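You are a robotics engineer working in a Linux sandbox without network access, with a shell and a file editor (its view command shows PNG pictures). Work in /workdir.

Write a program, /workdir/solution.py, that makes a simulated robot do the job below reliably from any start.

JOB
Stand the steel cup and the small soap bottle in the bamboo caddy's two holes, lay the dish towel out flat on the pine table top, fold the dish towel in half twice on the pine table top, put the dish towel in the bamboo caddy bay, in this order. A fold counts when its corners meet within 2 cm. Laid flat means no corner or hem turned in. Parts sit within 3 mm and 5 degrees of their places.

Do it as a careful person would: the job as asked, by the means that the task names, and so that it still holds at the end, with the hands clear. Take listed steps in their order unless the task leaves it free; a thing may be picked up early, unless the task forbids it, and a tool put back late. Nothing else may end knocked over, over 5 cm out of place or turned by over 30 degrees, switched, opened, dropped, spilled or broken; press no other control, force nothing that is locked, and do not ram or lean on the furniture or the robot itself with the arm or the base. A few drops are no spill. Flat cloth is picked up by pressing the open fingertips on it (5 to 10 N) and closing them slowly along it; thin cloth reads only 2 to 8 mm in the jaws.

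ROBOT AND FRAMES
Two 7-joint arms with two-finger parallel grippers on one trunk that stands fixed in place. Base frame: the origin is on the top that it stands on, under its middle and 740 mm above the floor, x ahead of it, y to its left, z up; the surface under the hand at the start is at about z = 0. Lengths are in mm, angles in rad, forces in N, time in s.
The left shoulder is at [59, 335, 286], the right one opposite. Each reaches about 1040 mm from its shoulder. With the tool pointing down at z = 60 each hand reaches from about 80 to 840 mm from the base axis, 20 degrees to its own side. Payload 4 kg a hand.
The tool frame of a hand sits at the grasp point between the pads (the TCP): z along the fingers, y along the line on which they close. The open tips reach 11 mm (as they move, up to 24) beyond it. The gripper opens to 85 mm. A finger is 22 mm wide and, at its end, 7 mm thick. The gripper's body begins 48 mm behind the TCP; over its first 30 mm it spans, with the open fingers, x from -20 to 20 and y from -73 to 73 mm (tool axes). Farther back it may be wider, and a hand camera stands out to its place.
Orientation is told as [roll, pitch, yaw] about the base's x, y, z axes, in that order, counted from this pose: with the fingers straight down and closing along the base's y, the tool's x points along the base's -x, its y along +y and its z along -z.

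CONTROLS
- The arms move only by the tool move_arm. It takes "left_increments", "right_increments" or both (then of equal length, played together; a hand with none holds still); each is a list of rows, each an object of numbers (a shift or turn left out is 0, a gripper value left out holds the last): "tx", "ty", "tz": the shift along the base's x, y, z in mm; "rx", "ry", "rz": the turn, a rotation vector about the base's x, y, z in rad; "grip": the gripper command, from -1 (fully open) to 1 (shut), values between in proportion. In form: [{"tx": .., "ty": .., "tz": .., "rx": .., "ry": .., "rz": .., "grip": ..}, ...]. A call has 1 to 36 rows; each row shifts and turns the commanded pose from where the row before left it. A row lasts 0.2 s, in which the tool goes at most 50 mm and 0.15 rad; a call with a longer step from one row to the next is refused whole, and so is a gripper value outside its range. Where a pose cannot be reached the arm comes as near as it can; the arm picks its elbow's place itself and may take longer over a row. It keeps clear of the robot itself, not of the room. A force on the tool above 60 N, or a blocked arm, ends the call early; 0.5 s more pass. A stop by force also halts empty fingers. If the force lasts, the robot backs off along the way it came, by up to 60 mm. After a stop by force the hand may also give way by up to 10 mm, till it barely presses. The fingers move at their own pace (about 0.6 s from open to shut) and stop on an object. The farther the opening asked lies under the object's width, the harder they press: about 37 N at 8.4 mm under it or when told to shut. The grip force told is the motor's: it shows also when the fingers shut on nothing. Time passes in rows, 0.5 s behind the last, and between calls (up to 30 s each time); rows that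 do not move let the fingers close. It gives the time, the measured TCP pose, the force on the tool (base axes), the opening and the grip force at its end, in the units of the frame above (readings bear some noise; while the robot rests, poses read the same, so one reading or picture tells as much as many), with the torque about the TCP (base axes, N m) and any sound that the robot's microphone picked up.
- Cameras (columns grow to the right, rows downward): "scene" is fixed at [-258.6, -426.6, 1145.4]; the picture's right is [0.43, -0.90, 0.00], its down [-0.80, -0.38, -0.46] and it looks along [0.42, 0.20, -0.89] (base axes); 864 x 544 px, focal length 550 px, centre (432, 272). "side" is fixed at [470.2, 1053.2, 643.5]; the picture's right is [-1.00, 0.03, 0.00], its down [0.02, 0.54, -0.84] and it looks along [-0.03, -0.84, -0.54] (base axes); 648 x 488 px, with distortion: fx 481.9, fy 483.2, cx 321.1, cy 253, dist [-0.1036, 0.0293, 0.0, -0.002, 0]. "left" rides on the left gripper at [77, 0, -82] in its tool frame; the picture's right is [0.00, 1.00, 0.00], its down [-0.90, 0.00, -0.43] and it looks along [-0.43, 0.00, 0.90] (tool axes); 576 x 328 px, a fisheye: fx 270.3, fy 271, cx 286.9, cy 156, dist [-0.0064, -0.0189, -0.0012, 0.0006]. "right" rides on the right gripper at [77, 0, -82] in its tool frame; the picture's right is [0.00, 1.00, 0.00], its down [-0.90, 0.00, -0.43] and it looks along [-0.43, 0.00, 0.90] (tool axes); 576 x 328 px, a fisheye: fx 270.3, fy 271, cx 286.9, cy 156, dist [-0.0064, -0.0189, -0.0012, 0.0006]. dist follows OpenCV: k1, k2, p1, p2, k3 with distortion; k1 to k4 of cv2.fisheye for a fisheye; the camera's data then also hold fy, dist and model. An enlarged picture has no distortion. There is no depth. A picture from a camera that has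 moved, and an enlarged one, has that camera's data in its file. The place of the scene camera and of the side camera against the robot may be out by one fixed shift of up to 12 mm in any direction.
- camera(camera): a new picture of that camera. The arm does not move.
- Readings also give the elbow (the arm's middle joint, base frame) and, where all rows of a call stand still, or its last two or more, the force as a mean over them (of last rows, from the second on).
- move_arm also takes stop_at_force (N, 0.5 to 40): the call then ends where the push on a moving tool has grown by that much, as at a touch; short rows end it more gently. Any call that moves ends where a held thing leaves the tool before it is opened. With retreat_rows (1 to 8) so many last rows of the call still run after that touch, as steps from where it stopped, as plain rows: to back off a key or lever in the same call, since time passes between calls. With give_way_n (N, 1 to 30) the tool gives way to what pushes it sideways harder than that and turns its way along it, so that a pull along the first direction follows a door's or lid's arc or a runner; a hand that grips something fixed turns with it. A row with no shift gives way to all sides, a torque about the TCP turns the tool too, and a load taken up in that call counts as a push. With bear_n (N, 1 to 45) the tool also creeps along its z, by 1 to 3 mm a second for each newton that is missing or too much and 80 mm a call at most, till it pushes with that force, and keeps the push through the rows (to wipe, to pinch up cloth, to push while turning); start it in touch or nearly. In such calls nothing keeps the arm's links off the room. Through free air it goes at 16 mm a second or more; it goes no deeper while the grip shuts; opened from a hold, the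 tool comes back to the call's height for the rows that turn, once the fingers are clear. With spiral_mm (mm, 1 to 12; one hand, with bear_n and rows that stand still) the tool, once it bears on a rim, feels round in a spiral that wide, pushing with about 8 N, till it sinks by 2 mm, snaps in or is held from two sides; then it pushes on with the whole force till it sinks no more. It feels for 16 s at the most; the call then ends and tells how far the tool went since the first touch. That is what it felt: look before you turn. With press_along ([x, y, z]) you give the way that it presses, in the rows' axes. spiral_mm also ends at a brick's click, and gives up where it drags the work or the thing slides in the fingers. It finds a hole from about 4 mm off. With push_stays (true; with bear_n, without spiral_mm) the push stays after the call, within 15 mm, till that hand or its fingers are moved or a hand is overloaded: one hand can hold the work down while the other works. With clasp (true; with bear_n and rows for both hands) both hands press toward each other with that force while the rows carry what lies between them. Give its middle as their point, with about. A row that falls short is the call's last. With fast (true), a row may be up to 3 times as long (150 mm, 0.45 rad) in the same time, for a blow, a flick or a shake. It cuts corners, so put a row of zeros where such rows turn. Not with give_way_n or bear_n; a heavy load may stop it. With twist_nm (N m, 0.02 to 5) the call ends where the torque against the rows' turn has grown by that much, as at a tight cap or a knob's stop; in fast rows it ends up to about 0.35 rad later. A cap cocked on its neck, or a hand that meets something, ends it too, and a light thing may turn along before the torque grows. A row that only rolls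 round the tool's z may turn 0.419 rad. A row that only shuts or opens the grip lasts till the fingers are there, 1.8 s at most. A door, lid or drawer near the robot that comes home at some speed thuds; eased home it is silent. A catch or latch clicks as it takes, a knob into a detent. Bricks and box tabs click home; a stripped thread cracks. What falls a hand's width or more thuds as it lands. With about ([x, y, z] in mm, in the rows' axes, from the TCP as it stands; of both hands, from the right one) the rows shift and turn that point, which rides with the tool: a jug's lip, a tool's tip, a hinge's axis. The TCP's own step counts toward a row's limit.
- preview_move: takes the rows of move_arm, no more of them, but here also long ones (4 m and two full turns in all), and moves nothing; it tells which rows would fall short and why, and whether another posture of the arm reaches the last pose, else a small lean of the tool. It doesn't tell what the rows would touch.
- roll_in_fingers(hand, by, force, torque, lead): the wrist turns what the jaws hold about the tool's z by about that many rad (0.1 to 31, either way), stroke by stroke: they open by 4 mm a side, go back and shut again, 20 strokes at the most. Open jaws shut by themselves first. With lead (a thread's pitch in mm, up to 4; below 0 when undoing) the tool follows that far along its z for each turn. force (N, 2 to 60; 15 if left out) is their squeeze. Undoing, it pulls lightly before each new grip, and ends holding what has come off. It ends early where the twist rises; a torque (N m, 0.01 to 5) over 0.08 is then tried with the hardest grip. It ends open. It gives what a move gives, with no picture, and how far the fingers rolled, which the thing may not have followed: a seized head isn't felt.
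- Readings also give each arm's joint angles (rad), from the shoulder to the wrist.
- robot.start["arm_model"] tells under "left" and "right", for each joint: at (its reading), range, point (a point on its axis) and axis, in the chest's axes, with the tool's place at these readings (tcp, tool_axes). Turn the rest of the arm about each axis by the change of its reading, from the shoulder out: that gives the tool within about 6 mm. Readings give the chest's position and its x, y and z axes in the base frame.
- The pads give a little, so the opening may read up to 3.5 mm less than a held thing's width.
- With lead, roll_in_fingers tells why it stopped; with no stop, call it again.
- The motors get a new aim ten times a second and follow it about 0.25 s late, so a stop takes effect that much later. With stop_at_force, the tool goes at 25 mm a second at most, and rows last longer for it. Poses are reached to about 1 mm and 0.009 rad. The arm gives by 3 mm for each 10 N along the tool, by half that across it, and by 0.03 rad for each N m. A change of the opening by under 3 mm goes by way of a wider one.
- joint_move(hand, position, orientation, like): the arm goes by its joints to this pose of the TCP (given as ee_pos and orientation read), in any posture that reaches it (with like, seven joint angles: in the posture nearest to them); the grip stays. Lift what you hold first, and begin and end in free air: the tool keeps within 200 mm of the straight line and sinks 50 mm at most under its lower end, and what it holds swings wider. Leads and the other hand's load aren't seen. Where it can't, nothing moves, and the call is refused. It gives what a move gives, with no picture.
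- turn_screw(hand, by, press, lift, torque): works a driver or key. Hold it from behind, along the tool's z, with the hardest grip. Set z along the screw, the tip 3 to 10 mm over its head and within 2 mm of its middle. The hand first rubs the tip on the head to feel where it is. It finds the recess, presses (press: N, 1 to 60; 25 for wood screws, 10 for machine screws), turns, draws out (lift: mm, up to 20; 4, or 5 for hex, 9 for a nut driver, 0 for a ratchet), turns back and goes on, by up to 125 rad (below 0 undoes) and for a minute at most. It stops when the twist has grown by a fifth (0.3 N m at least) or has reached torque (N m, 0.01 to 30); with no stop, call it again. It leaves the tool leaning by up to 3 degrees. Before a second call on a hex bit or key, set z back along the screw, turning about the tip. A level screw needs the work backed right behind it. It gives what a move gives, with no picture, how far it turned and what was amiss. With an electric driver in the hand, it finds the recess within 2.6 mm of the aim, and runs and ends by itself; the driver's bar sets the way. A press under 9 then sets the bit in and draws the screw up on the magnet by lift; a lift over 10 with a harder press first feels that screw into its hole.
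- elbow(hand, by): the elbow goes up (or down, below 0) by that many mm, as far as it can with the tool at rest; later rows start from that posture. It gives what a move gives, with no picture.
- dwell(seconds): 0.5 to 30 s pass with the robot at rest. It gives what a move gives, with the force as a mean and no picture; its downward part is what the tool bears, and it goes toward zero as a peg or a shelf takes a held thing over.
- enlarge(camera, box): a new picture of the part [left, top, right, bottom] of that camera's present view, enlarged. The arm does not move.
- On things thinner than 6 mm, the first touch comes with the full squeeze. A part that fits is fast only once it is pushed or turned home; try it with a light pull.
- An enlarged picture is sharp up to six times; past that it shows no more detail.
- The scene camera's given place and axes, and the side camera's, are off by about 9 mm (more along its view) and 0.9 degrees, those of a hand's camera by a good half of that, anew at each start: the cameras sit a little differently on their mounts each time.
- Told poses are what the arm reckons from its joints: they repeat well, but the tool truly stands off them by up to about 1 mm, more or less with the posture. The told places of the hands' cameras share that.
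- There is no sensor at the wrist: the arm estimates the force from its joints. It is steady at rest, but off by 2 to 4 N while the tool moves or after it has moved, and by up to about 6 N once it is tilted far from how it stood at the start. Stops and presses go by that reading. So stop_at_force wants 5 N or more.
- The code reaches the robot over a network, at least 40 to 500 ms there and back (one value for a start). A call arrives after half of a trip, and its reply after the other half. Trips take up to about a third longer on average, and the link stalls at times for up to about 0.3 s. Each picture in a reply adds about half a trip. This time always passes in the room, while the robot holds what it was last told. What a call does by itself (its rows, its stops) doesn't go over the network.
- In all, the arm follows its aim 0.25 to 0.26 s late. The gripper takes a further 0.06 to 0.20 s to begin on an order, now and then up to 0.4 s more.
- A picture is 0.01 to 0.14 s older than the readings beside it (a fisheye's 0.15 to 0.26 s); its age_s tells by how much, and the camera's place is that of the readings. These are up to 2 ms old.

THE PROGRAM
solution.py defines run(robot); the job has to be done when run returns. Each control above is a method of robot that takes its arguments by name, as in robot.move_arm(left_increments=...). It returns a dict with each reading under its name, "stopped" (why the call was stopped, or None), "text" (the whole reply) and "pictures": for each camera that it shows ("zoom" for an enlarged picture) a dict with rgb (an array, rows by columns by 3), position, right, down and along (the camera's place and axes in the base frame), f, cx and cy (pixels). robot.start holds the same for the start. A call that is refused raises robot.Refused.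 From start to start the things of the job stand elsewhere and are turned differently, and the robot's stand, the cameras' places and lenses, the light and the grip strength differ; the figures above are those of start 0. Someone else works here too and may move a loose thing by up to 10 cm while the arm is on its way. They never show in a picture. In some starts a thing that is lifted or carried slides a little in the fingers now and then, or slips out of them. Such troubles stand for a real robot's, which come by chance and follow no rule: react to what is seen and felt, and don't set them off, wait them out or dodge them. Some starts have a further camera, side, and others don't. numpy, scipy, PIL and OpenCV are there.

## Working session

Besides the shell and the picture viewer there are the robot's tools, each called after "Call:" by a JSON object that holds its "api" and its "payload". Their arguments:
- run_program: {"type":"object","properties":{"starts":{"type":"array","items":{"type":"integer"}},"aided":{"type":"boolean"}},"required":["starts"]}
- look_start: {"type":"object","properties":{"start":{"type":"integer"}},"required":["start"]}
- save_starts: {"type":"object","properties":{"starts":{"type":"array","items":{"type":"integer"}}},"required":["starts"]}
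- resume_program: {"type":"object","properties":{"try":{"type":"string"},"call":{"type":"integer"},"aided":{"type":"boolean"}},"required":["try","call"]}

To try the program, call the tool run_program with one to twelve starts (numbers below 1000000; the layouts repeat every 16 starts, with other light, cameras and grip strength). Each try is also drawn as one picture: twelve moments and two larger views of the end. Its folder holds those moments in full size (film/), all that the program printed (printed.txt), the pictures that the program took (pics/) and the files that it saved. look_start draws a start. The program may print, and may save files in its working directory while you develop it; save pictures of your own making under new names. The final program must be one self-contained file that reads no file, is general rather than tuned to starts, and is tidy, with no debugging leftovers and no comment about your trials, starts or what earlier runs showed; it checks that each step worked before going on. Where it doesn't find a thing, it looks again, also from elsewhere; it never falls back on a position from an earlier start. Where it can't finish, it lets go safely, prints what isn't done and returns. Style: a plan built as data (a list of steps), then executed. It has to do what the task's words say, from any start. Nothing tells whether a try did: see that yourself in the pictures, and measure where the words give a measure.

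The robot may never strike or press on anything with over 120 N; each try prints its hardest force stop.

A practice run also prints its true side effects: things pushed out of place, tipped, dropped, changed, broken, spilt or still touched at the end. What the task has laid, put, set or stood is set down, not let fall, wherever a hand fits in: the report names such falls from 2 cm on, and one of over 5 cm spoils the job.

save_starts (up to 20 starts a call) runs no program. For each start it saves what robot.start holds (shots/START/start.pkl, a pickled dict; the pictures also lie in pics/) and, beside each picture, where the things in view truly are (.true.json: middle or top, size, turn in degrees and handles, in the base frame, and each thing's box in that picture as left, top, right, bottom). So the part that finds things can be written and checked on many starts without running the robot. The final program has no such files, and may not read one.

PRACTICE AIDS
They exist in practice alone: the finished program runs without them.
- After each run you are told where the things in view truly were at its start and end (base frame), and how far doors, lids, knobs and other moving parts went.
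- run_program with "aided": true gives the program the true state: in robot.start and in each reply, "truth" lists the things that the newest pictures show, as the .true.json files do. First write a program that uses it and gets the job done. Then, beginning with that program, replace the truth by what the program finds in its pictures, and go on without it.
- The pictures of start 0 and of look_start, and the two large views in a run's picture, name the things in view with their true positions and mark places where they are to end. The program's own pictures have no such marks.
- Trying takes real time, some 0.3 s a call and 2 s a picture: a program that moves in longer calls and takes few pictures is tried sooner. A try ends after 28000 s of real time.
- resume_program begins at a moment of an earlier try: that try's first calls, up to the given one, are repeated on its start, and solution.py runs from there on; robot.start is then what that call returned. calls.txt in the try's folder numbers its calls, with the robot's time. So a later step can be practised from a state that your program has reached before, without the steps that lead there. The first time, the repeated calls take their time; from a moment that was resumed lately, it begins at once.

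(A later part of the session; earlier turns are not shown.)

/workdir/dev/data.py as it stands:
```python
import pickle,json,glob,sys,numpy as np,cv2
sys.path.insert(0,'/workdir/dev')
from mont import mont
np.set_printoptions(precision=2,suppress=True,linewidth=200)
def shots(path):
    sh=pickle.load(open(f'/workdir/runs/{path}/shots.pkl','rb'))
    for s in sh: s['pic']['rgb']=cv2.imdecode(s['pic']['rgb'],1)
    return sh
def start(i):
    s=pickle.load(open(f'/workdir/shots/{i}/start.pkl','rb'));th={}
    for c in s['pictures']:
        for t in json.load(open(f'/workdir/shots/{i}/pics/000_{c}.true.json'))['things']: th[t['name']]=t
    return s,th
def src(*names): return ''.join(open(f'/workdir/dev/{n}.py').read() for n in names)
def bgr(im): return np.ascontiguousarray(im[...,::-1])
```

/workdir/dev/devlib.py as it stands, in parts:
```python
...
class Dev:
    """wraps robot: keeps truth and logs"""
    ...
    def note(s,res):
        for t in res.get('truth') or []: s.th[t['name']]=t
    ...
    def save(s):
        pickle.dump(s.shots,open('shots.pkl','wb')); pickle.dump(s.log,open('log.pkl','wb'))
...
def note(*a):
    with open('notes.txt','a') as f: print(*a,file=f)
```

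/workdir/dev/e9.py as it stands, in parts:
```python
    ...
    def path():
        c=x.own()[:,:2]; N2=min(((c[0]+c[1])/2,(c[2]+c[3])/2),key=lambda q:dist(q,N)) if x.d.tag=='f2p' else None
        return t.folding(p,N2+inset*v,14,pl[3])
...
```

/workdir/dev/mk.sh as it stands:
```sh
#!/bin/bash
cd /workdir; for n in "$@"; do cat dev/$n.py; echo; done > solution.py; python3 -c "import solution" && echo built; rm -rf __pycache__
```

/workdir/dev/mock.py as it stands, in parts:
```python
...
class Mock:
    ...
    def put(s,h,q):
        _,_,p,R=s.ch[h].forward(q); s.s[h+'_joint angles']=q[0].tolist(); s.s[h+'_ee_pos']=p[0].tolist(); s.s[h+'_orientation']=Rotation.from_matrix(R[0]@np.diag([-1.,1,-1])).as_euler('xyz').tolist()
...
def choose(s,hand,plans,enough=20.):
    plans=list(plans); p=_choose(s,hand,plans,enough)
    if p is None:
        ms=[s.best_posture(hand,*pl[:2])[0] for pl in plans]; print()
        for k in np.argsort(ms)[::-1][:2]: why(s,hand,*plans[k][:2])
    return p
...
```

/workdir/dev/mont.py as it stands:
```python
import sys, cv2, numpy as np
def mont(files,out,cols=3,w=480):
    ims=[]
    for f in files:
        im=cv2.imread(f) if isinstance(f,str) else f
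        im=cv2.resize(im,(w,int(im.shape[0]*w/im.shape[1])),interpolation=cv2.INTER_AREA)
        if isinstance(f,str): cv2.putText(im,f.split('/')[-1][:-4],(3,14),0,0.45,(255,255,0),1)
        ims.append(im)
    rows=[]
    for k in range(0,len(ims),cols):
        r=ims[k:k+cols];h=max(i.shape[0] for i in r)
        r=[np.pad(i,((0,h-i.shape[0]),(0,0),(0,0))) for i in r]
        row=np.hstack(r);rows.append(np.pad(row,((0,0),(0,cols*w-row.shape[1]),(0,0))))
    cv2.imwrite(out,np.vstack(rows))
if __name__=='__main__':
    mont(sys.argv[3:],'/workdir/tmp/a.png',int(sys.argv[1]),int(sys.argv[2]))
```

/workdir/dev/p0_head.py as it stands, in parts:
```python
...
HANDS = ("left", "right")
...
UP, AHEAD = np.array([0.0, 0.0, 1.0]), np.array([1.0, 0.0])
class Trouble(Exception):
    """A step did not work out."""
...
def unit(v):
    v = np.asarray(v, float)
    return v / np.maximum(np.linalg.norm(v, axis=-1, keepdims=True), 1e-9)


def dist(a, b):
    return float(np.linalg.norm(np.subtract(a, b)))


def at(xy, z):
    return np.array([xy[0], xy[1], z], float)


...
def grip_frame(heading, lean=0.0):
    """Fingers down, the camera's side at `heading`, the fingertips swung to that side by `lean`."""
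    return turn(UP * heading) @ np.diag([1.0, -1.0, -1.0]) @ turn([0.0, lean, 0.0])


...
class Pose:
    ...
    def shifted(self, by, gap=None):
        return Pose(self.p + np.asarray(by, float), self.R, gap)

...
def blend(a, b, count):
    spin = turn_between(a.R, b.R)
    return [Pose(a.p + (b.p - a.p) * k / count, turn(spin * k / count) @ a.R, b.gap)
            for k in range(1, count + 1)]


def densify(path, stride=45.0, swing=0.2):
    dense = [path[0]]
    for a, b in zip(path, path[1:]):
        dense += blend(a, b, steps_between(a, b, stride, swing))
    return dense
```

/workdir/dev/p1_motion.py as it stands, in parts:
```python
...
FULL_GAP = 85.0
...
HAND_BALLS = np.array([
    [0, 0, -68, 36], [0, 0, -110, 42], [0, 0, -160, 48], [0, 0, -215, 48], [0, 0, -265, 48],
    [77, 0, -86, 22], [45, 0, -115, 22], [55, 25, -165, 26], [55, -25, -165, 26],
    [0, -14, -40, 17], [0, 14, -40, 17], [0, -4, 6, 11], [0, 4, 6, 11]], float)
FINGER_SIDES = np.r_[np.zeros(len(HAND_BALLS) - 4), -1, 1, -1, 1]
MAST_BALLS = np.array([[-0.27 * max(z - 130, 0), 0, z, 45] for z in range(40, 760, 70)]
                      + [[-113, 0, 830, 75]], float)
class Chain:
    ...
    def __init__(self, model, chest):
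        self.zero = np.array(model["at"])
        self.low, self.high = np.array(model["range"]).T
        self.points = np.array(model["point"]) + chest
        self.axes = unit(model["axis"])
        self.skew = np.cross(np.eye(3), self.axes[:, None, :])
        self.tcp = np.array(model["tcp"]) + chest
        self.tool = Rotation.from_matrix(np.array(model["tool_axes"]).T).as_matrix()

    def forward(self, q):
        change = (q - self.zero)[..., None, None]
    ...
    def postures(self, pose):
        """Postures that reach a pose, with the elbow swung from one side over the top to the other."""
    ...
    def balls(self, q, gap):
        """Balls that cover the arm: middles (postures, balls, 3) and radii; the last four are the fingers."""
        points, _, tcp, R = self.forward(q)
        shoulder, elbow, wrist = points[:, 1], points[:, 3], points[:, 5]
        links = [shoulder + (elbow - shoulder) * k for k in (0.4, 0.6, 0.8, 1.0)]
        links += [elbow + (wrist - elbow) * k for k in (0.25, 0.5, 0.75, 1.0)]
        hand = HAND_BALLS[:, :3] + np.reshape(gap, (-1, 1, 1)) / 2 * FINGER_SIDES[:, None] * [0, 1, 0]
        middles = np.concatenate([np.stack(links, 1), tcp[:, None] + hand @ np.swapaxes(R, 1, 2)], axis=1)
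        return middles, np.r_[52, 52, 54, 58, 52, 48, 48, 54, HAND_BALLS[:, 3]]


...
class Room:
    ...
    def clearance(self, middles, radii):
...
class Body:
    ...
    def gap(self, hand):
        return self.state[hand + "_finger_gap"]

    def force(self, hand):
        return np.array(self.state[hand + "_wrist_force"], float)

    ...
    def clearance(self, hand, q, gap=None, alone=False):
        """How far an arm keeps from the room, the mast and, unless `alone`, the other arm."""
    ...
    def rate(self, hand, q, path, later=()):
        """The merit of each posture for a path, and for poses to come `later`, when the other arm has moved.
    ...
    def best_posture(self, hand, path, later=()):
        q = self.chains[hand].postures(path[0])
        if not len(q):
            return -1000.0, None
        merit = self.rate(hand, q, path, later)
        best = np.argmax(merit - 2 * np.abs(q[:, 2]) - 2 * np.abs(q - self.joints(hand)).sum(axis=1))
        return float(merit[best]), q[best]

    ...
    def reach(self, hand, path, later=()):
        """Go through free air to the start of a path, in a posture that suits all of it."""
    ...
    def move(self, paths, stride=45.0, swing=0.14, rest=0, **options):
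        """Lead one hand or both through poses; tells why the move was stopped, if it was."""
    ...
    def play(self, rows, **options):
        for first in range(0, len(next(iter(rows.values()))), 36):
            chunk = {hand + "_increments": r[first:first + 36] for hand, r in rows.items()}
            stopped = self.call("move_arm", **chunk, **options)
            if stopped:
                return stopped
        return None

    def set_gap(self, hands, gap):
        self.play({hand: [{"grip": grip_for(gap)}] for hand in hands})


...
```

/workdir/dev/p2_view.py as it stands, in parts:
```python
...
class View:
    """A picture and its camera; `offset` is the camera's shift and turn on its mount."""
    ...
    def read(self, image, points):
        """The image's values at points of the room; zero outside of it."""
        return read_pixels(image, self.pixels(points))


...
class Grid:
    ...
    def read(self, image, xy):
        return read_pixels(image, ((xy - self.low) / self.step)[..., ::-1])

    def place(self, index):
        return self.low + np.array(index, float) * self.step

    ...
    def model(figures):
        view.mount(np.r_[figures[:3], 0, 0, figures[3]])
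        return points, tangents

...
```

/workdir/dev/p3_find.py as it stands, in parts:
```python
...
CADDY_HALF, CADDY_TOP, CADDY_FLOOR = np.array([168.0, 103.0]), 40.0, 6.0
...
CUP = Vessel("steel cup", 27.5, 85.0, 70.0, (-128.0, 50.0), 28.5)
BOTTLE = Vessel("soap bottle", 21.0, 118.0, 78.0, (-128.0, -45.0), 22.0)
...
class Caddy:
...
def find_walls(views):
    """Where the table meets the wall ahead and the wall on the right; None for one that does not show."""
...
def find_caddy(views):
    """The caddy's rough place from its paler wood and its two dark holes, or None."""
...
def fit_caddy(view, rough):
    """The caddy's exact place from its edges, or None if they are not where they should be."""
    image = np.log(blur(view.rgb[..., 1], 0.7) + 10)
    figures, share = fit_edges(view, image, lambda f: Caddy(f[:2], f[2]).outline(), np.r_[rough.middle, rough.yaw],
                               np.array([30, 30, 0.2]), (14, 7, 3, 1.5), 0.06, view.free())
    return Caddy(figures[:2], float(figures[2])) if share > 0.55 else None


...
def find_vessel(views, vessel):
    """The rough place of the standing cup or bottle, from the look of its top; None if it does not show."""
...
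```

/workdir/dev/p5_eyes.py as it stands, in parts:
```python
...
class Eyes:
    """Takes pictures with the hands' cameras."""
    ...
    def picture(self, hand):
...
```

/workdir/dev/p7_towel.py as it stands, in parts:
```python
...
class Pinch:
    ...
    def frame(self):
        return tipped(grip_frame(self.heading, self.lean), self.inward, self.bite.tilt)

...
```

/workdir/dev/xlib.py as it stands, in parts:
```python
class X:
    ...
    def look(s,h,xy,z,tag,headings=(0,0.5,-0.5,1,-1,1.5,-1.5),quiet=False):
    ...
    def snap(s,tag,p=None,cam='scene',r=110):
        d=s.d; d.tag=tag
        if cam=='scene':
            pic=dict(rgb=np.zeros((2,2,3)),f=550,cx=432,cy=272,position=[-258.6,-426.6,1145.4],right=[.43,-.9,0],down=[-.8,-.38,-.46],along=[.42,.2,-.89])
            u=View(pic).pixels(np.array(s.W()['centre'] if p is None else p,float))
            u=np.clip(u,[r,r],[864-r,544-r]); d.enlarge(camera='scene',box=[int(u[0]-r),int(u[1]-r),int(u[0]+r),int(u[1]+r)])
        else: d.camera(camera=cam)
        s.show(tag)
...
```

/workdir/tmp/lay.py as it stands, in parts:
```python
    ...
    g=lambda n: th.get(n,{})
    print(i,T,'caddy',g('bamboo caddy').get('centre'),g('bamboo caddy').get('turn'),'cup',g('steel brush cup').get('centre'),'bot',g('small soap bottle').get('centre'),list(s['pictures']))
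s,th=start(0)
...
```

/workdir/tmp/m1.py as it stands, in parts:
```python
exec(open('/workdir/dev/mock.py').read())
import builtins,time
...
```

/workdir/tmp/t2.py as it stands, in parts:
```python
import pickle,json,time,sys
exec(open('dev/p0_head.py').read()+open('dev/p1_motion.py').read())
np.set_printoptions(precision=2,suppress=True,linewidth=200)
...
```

View /workdir/tmp/a.png

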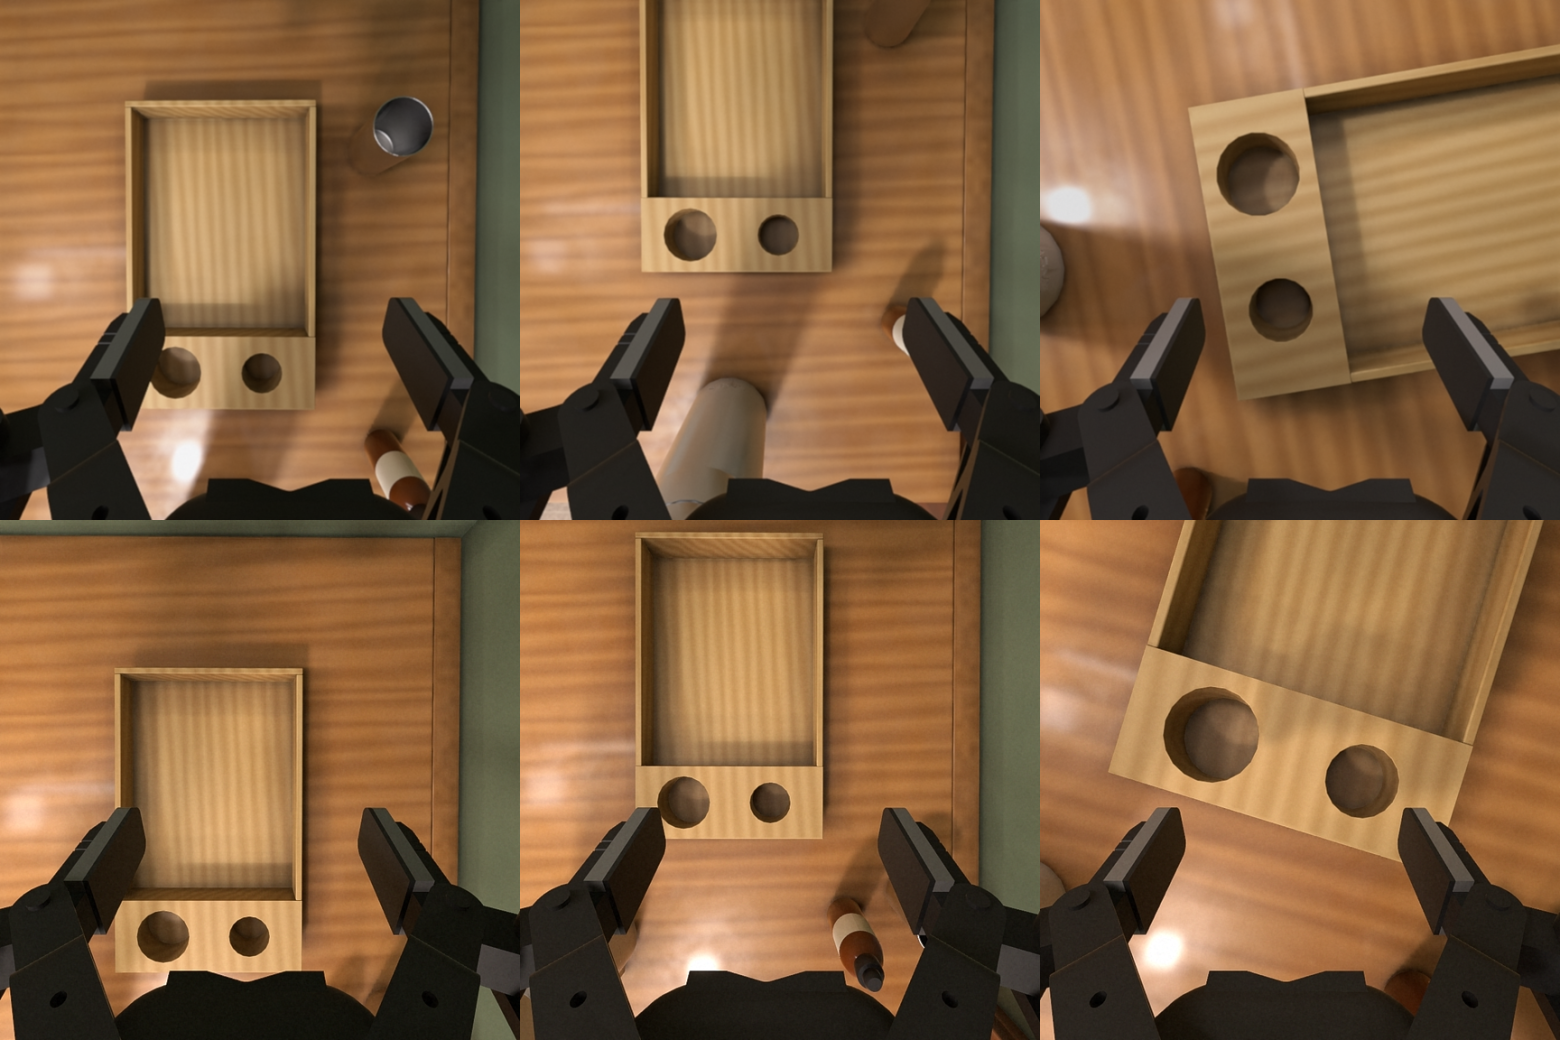

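```bash
cd /workdir; cat > tmp/f1.py <<'E'
import sys,time; sys.path.insert(0,'/workdir/dev')
from data import *
exec(src('p0_head','p1_motion','p2_view','p3_find'))
for i in range(20):
    s,th=start(i); T=np.array(th['pine table top']['top'])[:2]; t0=time.time()
    V={c:View(p,gap=85 if c in HANDS else None) for c,p in s['pictures'].items() if c!='side'}
    w=find_walls([(v,1) for v in V.values()]); ws=find_walls([(V['scene'],1)])
    c=find_caddy(list(V.values()))
    f=lambda w:[None if a is None else round(a-b) for a,b in zip(w,T+[398,-621])]
    e=[]
    for ve,n in ((CUP,'steel brush cup'),(BOTTLE,'small soap bottle')):
        p=find_vessel(list(V.values()),ve); e.append(None if p is None else np.round(p-th[n]['centre'][:2]))
    print(i,f(w),f(ws),None if c is None else (np.round(c.middle-T-[60,-320]),round(c.yaw,2)),e,round(time.time()-t0,1),s['left_ee_pos'],s['right_ee_pos'])
print(s['arm_model']['right'])
E
python3 tmp/f1.py
```

```text
0 [-4, 4] [-4, 4] (array([-6.,  7.]), 0.0) [array([-3., 11.]), array([ -39., 1331.])] 0.9 [434.1, 152.4, 271.7] [412.0, -207.2, 324.9]
1 [8, -4] [24, -20] (array([  6., -19.]), -0.09) [array([ 0., -2.]), array([-112., 1211.])] 0.9 [448.7, 98.6, 227.4] [150.8, -665.4, 295.2]
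2 [-12, 8] [-688, 12] (array([-6., -1.]), 0.0) [array([-3., -7.]), array([ 686., -241.])] 0.9 [458.6, 27.8, 227.9] [290.6, -239.6, 342.2]
3 [4, -4] [12, -24] (array([ -6., -47.]), -1.57) [array([3., 3.]), array([ 255., 1075.])] 0.9 [509.2, 190.2, 227.4] [308.2, -572.6, 227.7]
4 [2, -24] [6, -24] (array([ 2., -3.]), 0.09) [array([  0., -19.]), array([ -4., -10.])] 0.9 [415.7, 349.7, 289.7] [457.9, -41.9, 227.7]
5 [36, 0] [36, -44] (array([0., 5.]), -3.14) [array([-7.,  1.]), array([ 13., -35.])] 0.9 [451.4, 89.0, 250.1] [255.3, -620.6, 257.3]
6 [20, -4] [24, -12] (array([ 6., -5.]), 0.0) [array([ 18., -10.]), array([14.,  2.])] 0.9 [481.3, 253.8, 228.3] [311.8, -564.0, 329.5]
7 [-4, -4] [-24, -8] (array([-26.,  -5.]), 0.0) [array([-132.,  480.]), array([549., 569.])] 0.9 [426.8, 171.4, 288.8] [307.1, -571.5, 287.4]
8 [0, 0] [16, -16] (array([ 0., -5.]), 0.0) [array([-6., -1.]), array([ 242., 1214.])] 0.9 [405.8, 216.1, 305.4] [313.6, -563.5, 320.7]
9 [6, -2] [14, 10] (array([-10.,   1.]), 0.0) [array([-14.,  11.]), array([  30., 1171.])] 0.9 [543.2, -15.9, 324.9] [91.2, -673.0, 356.8]
10 [0, -4] [0, -8] (array([6., 1.]), 0.0) [array([-6.,  0.]), array([648., 712.])] 0.9 [431.4, 159.2, 253.1] [414.7, -198.2, 288.9]
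11 [10, 18] [18, 18] (array([2., 1.]), 0.0) [array([10., 20.]), array([ 478., 1027.])] 0.8 [542.2, -38.3, 326.7] [290.2, -355.8, 302.5]
12 [24, -64] [28, -64] (array([6., 3.]), 0.0) [array([ 26., -57.]), array([ 14., -43.])] 0.8 [561.4, 473.3, 227.2] [370.5, -66.0, 313.9]
13 [6, 10] [-54, 10] (array([-34.,   1.]), 0.0) [array([-33.,   8.]), array([ 535., 1076.])] 0.8 [543.6, 12.5, 321.1] [417.6, -467.3, 260.5]
14 [0, -10] [-416, 618] (array([48., -1.]), 0.09) [array([530., -45.]), array([  80., 1104.])] 0.8 [463.9, 282.1, 227.6] [447.7, -104.6, 227.8]
15 [4, 4] [24, -48] (array([ 24., -23.]), 0.09) [array([-110.,  457.]), array([-3., 13.])] 0.8 [484.3, 247.4, 321.1] [482.6, -250.3, 283.3]
16 [8, -4] [8, -28] (array([  0., -11.]), 0.0) [array([0., 2.]), array([ -3., -16.])] 0.8 [424.3, 176.6, 278.8] [308.7, -572.6, 268.0]
17 [0, -16] [-12, -20] (array([ -6., -13.]), 0.0) [array([-12., -14.]), array([ -88., 1121.])] 0.9 [457.5, 48.8, 227.9] [406.7, -360.7, 292.5]
18 [4, -36] [-4, -36] (array([ -6., -25.]), 0.0) [array([  0., -16.]), array([-16., -25.])] 0.9 [456.4, 60.9, 226.9] [310.3, -213.4, 357.1]
19 [-12, 0] [-16, 44] (array([-18.,  37.]), 3.05) [array([-6.,  0.]), array([-363.,  604.])] 0.9 [424.9, 175.1, 301.1] [309.8, -572.6, 287.9]
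{'at': [-0.7175, 0.12357, 0.06458, 1.79053, -0.00803, 1.22854, -2.35724], 'range': [[-3.05433, 3.05433], [-2.19911, 2.19911], [-3.05433, 3.05433], [0.03491, 2.53073], [-3.05433, 3.05433], [-2.04204, 2.04204], [-3.05433, 3.05433]], 'point': [[60.0, -330.0, -128.3], [56.5, -334.0, 0.0], [71.8, -355.9, 208.8], [95.8, -368.4, 417.5], [239.2, -502.6, 347.4], [310.0, -572.9, 311.8], [310.0, -572.8, 144.3]], 'axis': [[0.0, 0.0, 1.0], [0.6575, 0.7535, 0.0], [-0.0928, 0.081, -0.9924], [0.7044, 0.7097, -0.008], [-0.6665, 0.6653, 0.3363], [0.7063, 0.7079, -0.0005], [0.0008, -0.0002, 1.0]], 'slides': [False, False, False, False, False, False, False], 'tcp': [309.8, -572.7, 2.3], 'tool_axes': [[-1.0, -0.0001, 0.0008], [-0.0001, 1.0, 0.0002], [-0.0008, 0.0002, -1.0]]}
```

```bash
cd /workdir; cat > dev/p6_vessel.py <<'E'
# ---------------------------------------------------------------- standing the cup and the bottle in the caddy

CARRY_HEIGHTS, HOVER = (56.0, 140.0), 38.0


@dataclass
class Carry:
    """A way of taking a vessel to its hole: the hand's frame at both ends and the height of the vessel's foot."""
    vessel: Vessel
    lean: float
    headings: tuple
    height: float

    def pose(self, end, xy, foot, gap=None):
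        return Pose(at(xy, foot + self.vessel.grip_height), grip_frame(self.headings[end], self.lean), gap)

    def clear(self, end, xy, floor=0.0, gap=FULL_GAP):
        return self.pose(end, xy, floor + self.vessel.height - self.vessel.grip_height + HOVER, gap)

    def transit(self, start, hole, shoulder):
        """From over the vessel's place to over its hole, in an arc round the shoulder."""
        a, b = self.pose(0, start, self.height, 2 * self.vessel.radius), self.pose(1, hole, self.height)
        between = blend(a, b, 2)[0]
        radius = (dist(start, shoulder) + dist(hole, shoulder)) / 2
        between.p[:2] = shoulder + radius * unit(between.p[:2] - shoulder)
        return [a, between, b, self.pose(1, hole, CARRY_HEIGHTS[0])]


class Porter:
    """Stands the vessels in their holes with the right hand."""

    def __init__(self, body, eyes):
        self.body, self.eyes, self.hand = body, eyes, "right"
        self.shoulder = body.chains[self.hand].points[1, :2]

    def headings(self, place, z, lean, gap):
        """The few headings with which the arm has most room at a place."""
        angles = np.arange(-np.pi, np.pi, np.pi / 8)
        merits = np.array([self.body.best_posture(self.hand, [Pose(at(place, z), grip_frame(angle, lean), gap)])[0]
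                           for angle in angles])
        return [angles[k] for k in np.argsort(-np.minimum(merits, 25) + np.abs(angles + 0.4))[:5] if merits[k] > 3]

    def plan(self, vessel, place, hole):
        room, loose = self.body.room, 2 * vessel.radius + 14

        def plans():
            for lean in (0.0, 0.3, -0.3, 0.6, -0.6, 0.85):
                pairs = product(self.headings(place, vessel.grip_height, lean, FULL_GAP),
                                self.headings(hole, vessel.grip_height + CADDY_FLOOR, lean, loose))
                for headings in sorted(pairs, key=lambda pair: abs(pair[0] - pair[1]))[:6]:
                    for height in CARRY_HEIGHTS:
                        carry = Carry(vessel, lean, headings, height)
                        transit = carry.transit(place, hole, self.shoulder)
                        feet = np.array([[pose.p] for pose in densify(transit, 15)])
                        feet[..., 2] += vessel.radius - vessel.grip_height
                        if room.clearance(feet, np.array([vessel.radius])).min() > 12:
                            yield ([carry.clear(0, place), carry.pose(0, place, 0), *transit,
                                    carry.pose(1, hole, CADDY_FLOOR), carry.pose(1, hole, CADDY_FLOOR, loose),
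                                    carry.clear(1, hole, CADDY_FLOOR, None)], (), carry)
                            break

        plan = self.body.choose(self.hand, plans(), enough=12)
        if plan is None:
            raise Trouble(f"the {vessel.name} is out of reach")
        return plan
E
cat > tmp/m3.py <<'E'
exec(open('/workdir/dev/mock.py').read())
import time
for i in map(int,sys.argv[1:]):
    m=Mock(i); x=X(m); b=x.b; P=Porter(b,None); cad=Caddy(x.C,0.)
    for h in HANDS: b.room.put(h,b.chains[h].points[1],340,rounding=50)
    pl={CUP:np.array(m.th['steel brush cup']['centre'][:2]),BOTTLE:np.array(m.th['small soap bottle']['centre'][:2])}
    b.room.put('b',pl[BOTTLE],118,rounding=21)
    for v in (CUP,BOTTLE):
        t0=time.time()
        try:
            p=P.plan(v,pl[v],cad.place(v.hole)); c=p[2]; print(i,v.name,pl[v],c.lean,np.round(c.headings,1),c.height,round(b.best_posture('right',p[0])[0]),round(time.time()-t0,1))
        except Trouble as e: print(i,e)
        b.room.put('b',cad.place(CUP.hole),91,rounding=28)
E
dev/mk.sh p0_head p1_motion p2_view p3_find p4_cloth p5_eyes p6_vessel p7_towel devlib xlib; python3 tmp/m3.py $(seq 0 15)
```

```text
built
0 steel cup [ 531. -520.] -0.3 [-0.4 -0.4] 56.0 19 1.1
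0 soap bottle [ 174. -535.] 0.3 [-2.7 -2.4] 56.0 27 1.0
1 steel cup [ 255. -636.] 0.3 [-1.6 -2. ] 56.0 19 1.0
1 soap bottle [ 391. -652.] 0.0 [0.8 0.4] 56.0 26 0.9
2 steel cup [ 405. -625.] 0.3 [-1.6 -2. ] 56.0 19 1.1
2 soap bottle [  73. -646.] -0.3 [0.8 0.8] 56.0 13 1.1
3 steel cup [ 450. -506.] 0.3 [-1.2 -1.6] 56.0 16 1.0
3 soap bottle [ 264. -549.] 0.3 [-2.4 -2.4] 56.0 27 1.0
4 steel cup [ 207. -421.] 0.85 [-2. -2.] 56.0 21 1.6

  right merit -4 miss 0.0 room -4 at [ 230. -290.  162.] ball 3 [ 290. -186.  608.] slack 13 j7 at [ 230. -290.  162.] mast 249 other 405 q0 [ 0.4  0.9  0.7  1.5 -0.   1.5 -2.4]
  right merit -6 miss 0.0 room -6 at [ 376. -436.   78.] ball 3 [ 268. -473.  622.] slack 38 j4 at [ 230. -290.   84.] mast 279 other 542 q0 [-0.6  0.5 -0.4  1.8  0.2  1.2 -0.2]
4 the soap bottle is out of reach
5 steel cup [ 511. -624.] 0.3 [-1.6 -2. ] 56.0 19 1.1
5 soap bottle [ 326. -639.] 0.0 [-0.4 -0.4] 56.0 26 0.9
6 steel cup [ 312. -553.] 0.3 [-2.4 -2. ] 56.0 16 0.8
6 soap bottle [ 421. -520.] 0.3 [-1.2 -2. ] 56.0 27 1.1

  right merit -20 miss 0.0 room -20 at [ 180. -295.  102.] ball 3 [ 245. -501.  623.] slack 26 j4 at [  27. -491.   70.] mast 256 other 401 q0 [-1.6  0.5 -0.6  2.4  0.7  1.  -0. ]
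  right merit -25 miss 0.1 room -25 at [  27. -491.   70.] ball 3 [  56. -602.  607.] slack 22 j4 at [ 155. -409.  126.] mast 191 other 224 q0 [-1.7  0.5 -0.8  2.4  0.7  1.1 -0.1]
7 the steel cup is out of reach
7 soap bottle [ 339. -553.] -0.6 [ 0.  -0.4] 56.0 7 1.2
8 steel cup [ 456. -514.] 0.3 [-1.2 -1.6] 56.0 16 0.9
8 soap bottle [ 241. -541.] 0.3 [-2. -2.] 56.0 16 1.0
9 steel cup [ 116. -709.] 0.3 [-0.4  1.6] 56.0 8 1.3
9 soap bottle [  87. -630.] 0.0 [-0.4 -0.4] 56.0 27 0.9
10 steel cup [ 411. -551.] 0.3 [-1.2 -1.6] 56.0 18 1.0
10 soap bottle [ 249. -564.] 0.3 [-2.4 -2.4] 56.0 15 1.0

11 the steel cup is out of reach
11 soap bottle [  68. -603.] 0.0 [-0.4 -0.4] 56.0 27 0.8
12 steel cup [ 400. -443.] 0.0 [0.8 0.4] 56.0 19 0.9
12 soap bottle [ 196. -406.] -0.6 [0.8 0.8] 56.0 18 1.4
13 steel cup [ 180. -670.] 0.3 [0.  1.6] 56.0 19 0.9
13 soap bottle [  11. -613.] 0.0 [-0.4 -0.4] 56.0 27 0.9
14 steel cup [ 190. -455.] 0.3 [-3.1 -1.6] 56.0 15 0.9
14 soap bottle [ 418. -464.] 0.3 [-1.2 -2. ] 56.0 27 0.9
15 steel cup [ 182. -513.] 0.3 [-3.1 -2.7] 56.0 15 0.8
15 soap bottle [ 444. -543.] 0.3 [-2. -2.] 56.0 20 1.1
```

```bash
cd /workdir; cat > tmp/m4.py <<'E'
exec(open('/workdir/dev/mock.py').read())
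import time
leans=(-0.9,-0.6,-0.3,0,0.3,0.6,0.9,1.15)
print(leans)
for i in map(int,sys.argv[1:]):
    m=Mock(i); x=X(m); b=x.b; P=Porter(b,None); cad=Caddy(x.C,0.)
    for h in HANDS: b.room.put(h,b.chains[h].points[1],340,rounding=50)
    pl={CUP:np.array(m.th['steel brush cup']['centre'][:2]),BOTTLE:np.array(m.th['small soap bottle']['centre'][:2])}
    b.room.put('b',pl[BOTTLE],118,rounding=21)
    for v in (CUP,BOTTLE):
        for name,xy,fl,g in (('pick',pl[v],0,85),('hole',cad.place(v.hole),6,2*v.radius+14)):
            for hand in ('right','left')[:1+(name=='hole')]:
                out=[]
                for lean in leans:
                    ms=[]
                    for h in np.arange(-np.pi,np.pi,np.pi/12):
                        c=Carry(v,lean,(h,h),56); ch=b.chains[hand]; path=[c.clear(0,xy,fl,g),c.pose(0,xy,fl)]; q=ch.postures(path[0])
                        ms.append((b.rate(hand,q,path[:1],path[1:]).max() if len(q) else -99,h))
                    out.append('%3d@%4.1f/%d'%(*max(ms),sum(a>5 for a,_ in ms)))
                print(i,v.name[:5],name,hand[0],xy,*out)
        b.room.put('b',cad.place(CUP.hole),91,rounding=28)
E
python3 tmp/m4.py 4 7 9 11
```

```text
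(-0.9, -0.6, -0.3, 0, 0.3, 0.6, 0.9, 1.15)
4 steel pick r [ 207. -421.]   5@ 0.5/1  14@-0.3/2  25@-0.3/4 -99@ 2.9/0  13@ 2.6/1  14@ 2.9/2  40@-2.1/5  28@-2.4/4
4 steel hole r [ 230. -195.]  21@ 1.8/12  20@ 2.4/14  19@-0.5/12 -15@ 1.3/0  19@-1.0/11  20@-0.8/11  21@ 2.1/12  22@ 2.4/11
4 steel hole l [ 230. -195.]  21@ 1.3/6  20@ 2.4/11  19@ 1.8/17   5@-1.3/24  19@-1.3/17  20@-0.8/11  21@-1.8/6  22@-1.8/6
4 soap  pick r [ 376. -436.]  23@ 0.3/8  25@ 0.0/2  21@-2.9/6  17@ 2.4/19  21@ 0.3/6  25@-3.1/2  40@-2.6/4  23@-2.4/3
4 soap  hole r [ 230. -290.]  19@-0.8/8  17@ 0.8/4  26@ 0.8/8 -81@ 2.1/0  25@-2.4/6  24@-2.1/6  25@ 2.6/8  26@ 2.6/4
4 soap  hole l [ 230. -290.]   7@ 2.1/3  20@ 0.0/7  27@ 0.8/7 -39@-2.4/0  27@-2.4/7  24@-1.0/10   8@-1.0/3   0@-0.5/0
7 steel pick r [  27. -491.]  39@-3.1/3  23@-3.1/2  10@-1.0/1 -99@ 2.9/0  10@ 2.1/1  14@ 0.3/1  35@ 0.0/2  33@-3.1/5
7 steel hole r [ 180. -295.]  21@ 1.3/12  20@ 1.3/8 -27@ 0.3/0 -99@ 2.9/0 -27@-2.9/0  20@-1.8/8  21@ 2.1/12  22@ 2.1/11
7 steel hole l [ 180. -295.]  21@ 1.0/10  20@ 1.6/10  19@ 1.6/12   5@-1.8/17  19@-1.6/12  20@-1.6/10  21@-2.1/10  22@-2.9/6
7 soap  pick r [ 339. -553.]  28@ 0.5/6  27@ 0.5/4  35@ 2.1/13  28@ 1.8/17  25@-0.8/13  27@-2.6/4  34@-2.4/3  34@-2.4/2
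7 soap  hole r [ 180. -390.]  19@-0.8/8  28@-1.0/10  -6@-0.5/0 -99@ 2.9/0  -6@ 2.6/0  28@ 2.1/10  27@ 2.6/8  26@ 2.6/4
7 soap  hole l [ 180. -390.]   7@ 1.0/3  17@ 0.8/3  27@ 0.8/4 -99@ 2.9/0  27@-2.1/4  24@-2.1/6   8@-2.1/3   0@-2.6/0
9 steel pick r [ 116. -709.]   5@ 0.3/1   2@ 0.3/0  14@ 1.3/1  19@ 1.3/5  10@-1.0/4   2@-2.9/0   5@-2.9/1   5@-2.9/1
9 steel hole r [ 230. -445.]  21@-2.4/15  20@-2.1/13  19@ 0.5/11 -36@ 2.9/0  19@ 1.3/11  20@ 1.0/13  21@-1.8/15  22@ 0.5/13
9 steel hole l [ 230. -445.]  21@ 1.6/5  20@ 1.8/5  19@ 1.3/3 -99@ 2.9/0  19@-1.3/4  20@-1.3/5  21@-1.6/5  22@-1.8/4
9 soap  pick r [  87. -630.]  40@ 2.9/8  40@ 2.9/9  40@ 2.9/16  40@ 2.9/24  40@ 2.9/16  40@ 2.9/8  40@ 0.0/7  40@ 0.0/7
9 soap  hole r [ 230. -540.]  27@-2.6/10  28@-2.4/16  27@ 1.0/16  27@-0.5/24  27@-2.1/16  28@ 0.8/14  27@ 0.5/8  23@ 2.9/6
9 soap  hole l [ 230. -540.]   7@ 1.0/1  -1@ 1.6/0 -99@ 2.9/0 -99@ 2.9/0 -99@ 2.9/0  20@-1.3/2   8@-2.1/1  -4@-2.1/0
11 steel pick r [  53. -721.]  13@ 0.8/1  14@ 0.8/1  13@ 0.8/3 -19@ 0.8/0  -7@-1.0/0   4@-2.6/0  13@-2.4/1  10@-2.4/1
11 steel hole r [ 230. -445.]  21@-2.4/15  20@-2.1/13  19@ 0.5/11 -36@ 2.6/0  19@ 1.3/11  20@ 1.0/13  21@-1.8/15  22@-1.8/14
11 steel hole l [ 230. -445.]  21@ 1.8/2  -7@ 1.8/0 -28@ 2.4/0 -99@ 2.9/0 -28@-0.8/0  -7@-1.3/0  21@-1.3/2  14@-1.6/4
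11 soap  pick r [  68. -603.]  40@ 2.9/8  40@ 2.9/8  40@ 2.9/17  40@ 2.9/24  40@ 2.9/17  40@ 2.9/8  40@ 2.9/8  40@ 2.9/8
11 soap  hole r [ 230. -540.]  27@-2.6/10  28@-2.4/16  27@ 1.0/16  27@-0.5/24  27@-2.1/16  28@ 0.8/14  27@ 0.5/8  23@ 2.9/6
11 soap  hole l [ 230. -540.] -16@ 1.8/0 -68@ 1.6/0 -99@ 2.9/0 -99@ 2.9/0 -99@ 2.9/0 -43@-1.3/0 -10@-1.3/0 -12@-1.3/0
```

```bash
cd /workdir; python3 - <<'E'
import re
p='dev/p1_motion.py'; s=open(p).read()
s=s.replace("""        self.tool = Rotation.from_matrix(np.array(model["tool_axes"]).T).as_matrix()
""","""        self.tool = Rotation.from_matrix(np.array(model["tool_axes"]).T).as_matrix()
        self.load = NO_LOAD
""")
s=s.replace("""FINGER_SIDES = np.r_[np.zeros(len(HAND_BALLS) - 4), -1, 1, -1, 1]
""","""NO_LOAD = HAND_BALLS[0]
FINGER_SIDES = np.r_[np.zeros(len(HAND_BALLS) - 3), -1, 1, -1, 1]
""")
s=s.replace("""        hand = HAND_BALLS[:, :3] + np.reshape(gap, (-1, 1, 1)) / 2 * FINGER_SIDES[:, None] * [0, 1, 0]
""","""        parts = np.r_[[self.load], HAND_BALLS]
        hand = parts[:, :3] + np.reshape(gap, (-1, 1, 1)) / 2 * FINGER_SIDES[:, None] * [0, 1, 0]
""")
s=s.replace("54, HAND_BALLS[:, 3]]","54, parts[:, 3]]")
s=s.replace("Balls that cover the arm:","Balls that cover the arm and its load:")
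open(p,'w').write(s)
E
cat > dev/p6_vessel.py <<'E'
# ---------------------------------------------------------------- standing the cup and the bottle in the caddy

LOW_CARRY, HIGH_CARRY, HOVER = 54.0, 140.0, 38.0
LEANS = (0.0, 0.3, -0.3, 0.6, 0.9, -0.6)


@dataclass
class Hold:
    """How the hand stands to an upright vessel."""
    vessel: Vessel
    heading: float
    lean: float

    def pose(self, xy, foot, gap=None):
        return Pose(at(xy, foot + self.vessel.grip_height), grip_frame(self.heading, self.lean), gap)

    def over(self, xy, foot=0.0, gap=None):
        return self.pose(xy, foot + self.vessel.height - self.vessel.grip_height + HOVER, gap)

    def taking(self, xy, height=LOW_CARRY):
        return [self.over(xy, 0, FULL_GAP), self.pose(xy, 0), self.pose(xy, height, 2 * self.vessel.radius)]

    def placing(self, xy, height=LOW_CARRY):
        return [self.pose(xy, height, 2 * self.vessel.radius), self.pose(xy, CADDY_FLOOR),
                self.pose(xy, CADDY_FLOOR, 2 * self.vessel.radius + 16), self.over(xy, CADDY_FLOOR)]

    def load(self):
        """A ball round the vessel's lower part, in the tool's frame."""
        return np.r_[-(self.vessel.grip_height - 20) * grip_frame(0, self.lean)[2], self.vessel.radius + 7]


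class Porter:
    """Stands the vessels in their holes."""

    def __init__(self, body, eyes):
        self.body, self.eyes, self.hand = body, eyes, "right"

    def holds(self, vessel, lean, path):
        """The few holds with which the arm has most room for a path, each with its merit."""
        holds = [Hold(vessel, heading, lean) for heading in np.arange(-np.pi, np.pi, np.pi / 12)]
        rated = [(self.body.best_posture(self.hand, path(hold))[0], hold) for hold in holds]
        rated.sort(key=lambda entry: abs(entry[1].heading + 0.4) - min(entry[0], 18))
        return [entry for entry in rated[:6] if entry[0] > 2]

    def arc(self, start, end, vessel):
        """A pose between two others, on an arc round the shoulder; None if the vessel would not pass there."""
        shoulder, between = self.body.chains[self.hand].points[1, :2], blend(start, end, 2)[0]
        radius = (dist(start.p[:2], shoulder) + dist(end.p[:2], shoulder)) / 2
        between.p[:2] = shoulder + radius * unit(between.p[:2] - shoulder)
        feet = np.array([[pose.p] for pose in densify([start, between, end], 15)])
        feet[..., 2] += vessel.radius - vessel.grip_height
        return between if self.body.room.clearance(feet, np.array([vessel.radius])).min() > 10 else None

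    def plan(self, vessel, place, hole):
        """The holds at both ends and the level way between them; no way where the arm has to change its posture."""
        best = (0, None)
        for lean in LEANS:
            pairs = list(product(self.holds(vessel, lean, lambda hold: hold.taking(place)),
                                 self.holds(vessel, lean, lambda hold: hold.placing(hole))))
            pairs.sort(key=lambda pair: abs(pair[0][1].heading - pair[1][1].heading))
            for (first_merit, first), (last_merit, last) in pairs[:8]:
                options = [(min(first_merit, last_merit, 18) / 2, (first, [], last))]
                for height in (LOW_CARRY, HIGH_CARRY):
                    taking, placing = first.taking(place, height), last.placing(hole, height)
                    between = self.arc(taking[-1], placing[0], vessel)
                    if between:
                        merit = self.body.best_posture(self.hand, [*taking, between, *placing])[0]
                        options.append((merit, (first, [taking[-1], between, placing[0]], last)))
                        break
                best = max(best, *options, key=lambda option: option[0])
                if best[0] >= 12:
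                    return best[1]
        if best[1] is None:
            raise Trouble(f"the {vessel.name} is out of reach")
        return best[1]
E
cat > tmp/m3.py <<'E'
exec(open('/workdir/dev/mock.py').read())
import time
for i in map(int,sys.argv[1:]):
    m=Mock(i); x=X(m); b=x.b; P=Porter(b,None); cad=Caddy(x.C,0.)
    for h in HANDS: b.room.put(h,b.chains[h].points[1],340,rounding=50)
    pl={CUP:np.array(m.th['steel brush cup']['centre'][:2]),BOTTLE:np.array(m.th['small soap bottle']['centre'][:2])}
    b.room.put('b',pl[BOTTLE],118,rounding=21)
    for v in (CUP,BOTTLE):
        t0=time.time()
        try:
            f,w,l=P.plan(v,pl[v],cad.place(v.hole)); print(i,v.name,pl[v],f.lean,np.round([f.heading,l.heading],1),w and w[0].p[2]-v.grip_height,round(time.time()-t0,1))
        except Trouble as e: print(i,e)
        b.room.put('b',cad.place(CUP.hole),91,rounding=28)
E
dev/mk.sh p0_head p1_motion p2_view p3_find p4_cloth p5_eyes p6_vessel p7_towel devlib xlib; python3 tmp/m3.py $(seq 0 15)
```

```text
built
0 steel cup [ 531. -520.] 0.3 [-0.8 -1.8] 54.0 1.4
0 soap bottle [ 174. -535.] 0.3 [-2.9 -2.6] 54.0 1.5
1 steel cup [ 255. -636.] 0.3 [0.3 1.3] 54.0 1.6
1 soap bottle [ 391. -652.] 0.0 [0.5 0.3] 54.0 0.7
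2 steel cup [ 405. -625.] 0.3 [0.3 1.3] 54.0 1.5
2 soap bottle [  73. -646.] -0.3 [0.8 0.3] 54.0 2.6
3 steel cup [ 450. -506.] 0.3 [-1.3 -1.6] 54.0 1.2
3 soap bottle [ 264. -549.] 0.3 [-2.1 -2.1] 54.0 1.5
4 steel cup [ 207. -421.] 0.9 [-2.1 -2.1] 54.0 2.9
4 soap bottle [ 376. -436.] 0.3 [-0.8 -2.4] [] 3.9
5 steel cup [ 511. -624.] 0.3 [0.3 1.3] 54.0 1.4
5 soap bottle [ 326. -639.] 0.0 [-0.5 -0.5] 54.0 0.7
6 steel cup [ 312. -553.] 0.3 [-2.1 -2.1] 54.0 1.2
6 soap bottle [ 421. -520.] 0.3 [-1.  -1.8] 54.0 1.5
7 steel cup [  27. -491.] 0.9 [2.9 2.1] [] 2.5
7 soap bottle [ 339. -553.] 0.6 [-2.4  1.8] 54.0 1.7
8 steel cup [ 456. -514.] 0.3 [-1.  -1.6] 54.0 1.1
8 soap bottle [ 241. -541.] 0.3 [-2.1 -2.1] 54.0 1.5
9 steel cup [ 116. -709.] 0.3 [-1.  -2.6] 54.0 4.0
9 soap bottle [  87. -630.] 0.0 [-0.5 -0.5] 54.0 0.6
10 steel cup [ 411. -551.] -0.3 [0.5 0.3] 54.0 1.8
10 soap bottle [ 249. -564.] 0.3 [-2.4 -2.4] 54.0 1.3
11 steel cup [  53. -721.] -0.3 [0.8 0.3] [] 2.6
11 soap bottle [  68. -603.] 0.0 [-0.5 -0.5] 54.0 0.6
12 steel cup [ 400. -443.] 0.0 [-0.3 -0.3] 54.0 0.7
12 soap bottle [ 196. -406.] -0.3 [-0.3 -0.3] 54.0 1.4
13 steel cup [ 180. -670.] 0.3 [0.  1.3] 54.0 1.0
13 soap bottle [  11. -613.] 0.0 [-0.5 -0.5] 54.0 0.6
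14 steel cup [ 190. -455.] 0.3 [-3.1 -1.8] 54.0 0.9
14 soap bottle [ 418. -464.] 0.3 [-1.  -1.8] 54.0 1.2
15 steel cup [ 182. -513.] 0.3 [-2.9 -2.6] 54.0 1.0
15 soap bottle [ 444. -543.] 0.3 [-1.3 -1.8] 54.0 1.4
```

```bash
cd /workdir; cat > dev/e11.py <<'E'
NAMES={CUP:'steel brush cup',BOTTLE:'small soap bottle'}
def run(robot):
    x=X(robot); b=x.b; d=x.d; eyes=Eyes(b); P=Porter(b,eyes); h='right'
    def tv(v,tag):
        t=d.th.get(NAMES[v],{}); note(tag,round(d.t),t.get('centre'),t.get('tilt'),'tcp',b.pose(h).p,'gap',b.gap(h),'F',b.force(h),'caddy',d.th['bamboo caddy']['centre'],d.th['bamboo caddy']['yaw'])
    def pic(v,tag):
        d.tag=tag; view=eyes.picture(h); tv(v,tag); return view
    try:
        for k in HANDS: b.room.put(k,b.chains[k].points[1],340,rounding=50)
        for spot in ((-330,230),(-600,130)):
            d.tag='survey'; eyes.look(h,np.array([b.room.back,b.room.right])+spot,360)
        for v in (CUP,BOTTLE): b.room.put(v.name,d.th[NAMES[v]]['centre'],v.height,rounding=v.radius)
        d.tag='holes'; view=eyes.look(h,x.C+[-128,0],260); cad=fit_caddy(view,Caddy(x.C+[4,-4],0.02)); note('caddy',cad and (cad.place((-128,0))-x.C+[128,0],cad.yaw))
        for v in (CUP,BOTTLE):
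            b.room.things.pop(v.name); tc=d.th['bamboo caddy']; cad=cad or Caddy(np.array(tc['centre'][:2]),np.radians(tc['yaw']+90)); hole=cad.place(v.hole)
            for k in range(3):
                place=np.array(d.th[NAMES[v]]['centre'][:2]); first,way,last=P.plan(v,place,hole); note('plan',v.name,first.lean,first.heading,last.heading,len(way))
                path=first.taking(place); b.room.put(v.name,place,v.height,rounding=v.radius-12)
                up=path[0].shifted(50*UP,85); b.room.things.pop(v.name)
                b.reach(h,[up,*path[:2],*way,*last.placing(hole)[1:]] if way else [up,*path])
                pic(v,'high'); b.move({h:path[:1]},rest=2); pic(v,'hover')
                if dist(place,d.th[NAMES[v]]['centre'][:2])<4: break
            st=b.move({h:[path[1]]},stride=10,stop_at_force=8); note('down',st); pic(v,'down')
            b.set_gap([h],0); pic(v,'shut')
            def hold(ps): return [Pose(p.p,p.R) for p in ps]
            try:
                if way: b.move({h:hold(way[:1])},stride=25,rest=1); pic(v,'lift'); b.move({h:hold(way[1:]+last.placing(hole)[:1])},stride=30,rest=2)
                else:
                    b.move({h:hold(first.taking(place,HIGH_CARRY)[2:])},stride=25); pic(v,'lift'); b.chains[h].load=first.load()
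                    b.reach(h,hold([last.pose(hole,HIGH_CARRY)]),last.placing(hole)); b.chains[h].load=NO_LOAD; b.move({h:hold(last.placing(hole)[:1])},rest=2)
            except Trouble as e: note('TROUBLE',e); pic(v,'lost'); x.snap('lost',p=b.pose(h).p); tv(v,'lost'); b.chains[h].load=NO_LOAD; break
            pic(v,'over')
            st=b.move({h:[last.pose(hole,CADDY_FLOOR-6)]},stride=5,stop_at_force=6); tv(v,'ins'); note(st)
            if b.pose(h).p[2]-v.grip_height>20:
                b.play({h:[{'tx':0.0}]*3},bear_n=10,spiral_mm=6,press_along=[0,0,-1]); note(b.state['text'][:400]); tv(v,'spiral')
            pic(v,'in'); b.set_gap([h],2*v.radius+16); b.move({h:[last.over(b.pose(h).p[:2],CADDY_FLOOR)]},stride=20,rest=1); b.set_gap([h],85); pic(v,'done')
            b.room.put(v.name,hole,v.height+6,rounding=v.radius); b.move({h:[b.pose(h).shifted(50*UP)]})
    except Trouble as e: print('TROUBLE',e)
    finally: d.save()
E
dev/mk.sh p0_head p1_motion p2_view p3_find p4_cloth p5_eyes p6_vessel p7_towel devlib xlib e11; cat > tmp/m5.py <<'E'
exec(open('/workdir/dev/mock.py').read())
mount_offset=lambda v:None; fit_caddy=lambda v,c:c; Dev.save=lambda s:None; note=lambda *a:None
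for i in map(int,sys.argv[1:]):
    m=Mock(i); print(i,end=' '); run(m); print(round(m.t),m.swings)
E
python3 tmp/m5.py $(seq 0 15)
```

```text
built
0 71 7
1 50 1
2 73 7
3 78 9
4 TROUBLE the right arm finds no clear way
36 8
5 59 3
6 67 6
7 TROUBLE the right arm finds no clear way
12 2
8 67 6
9 60 3
10 82 10
11 19 1
12 65 5
13 TROUBLE the right hand has no room at [ 180. -670.  173.]
14 2
14 TROUBLE the right arm finds no clear way
23 5
15 94 13
```

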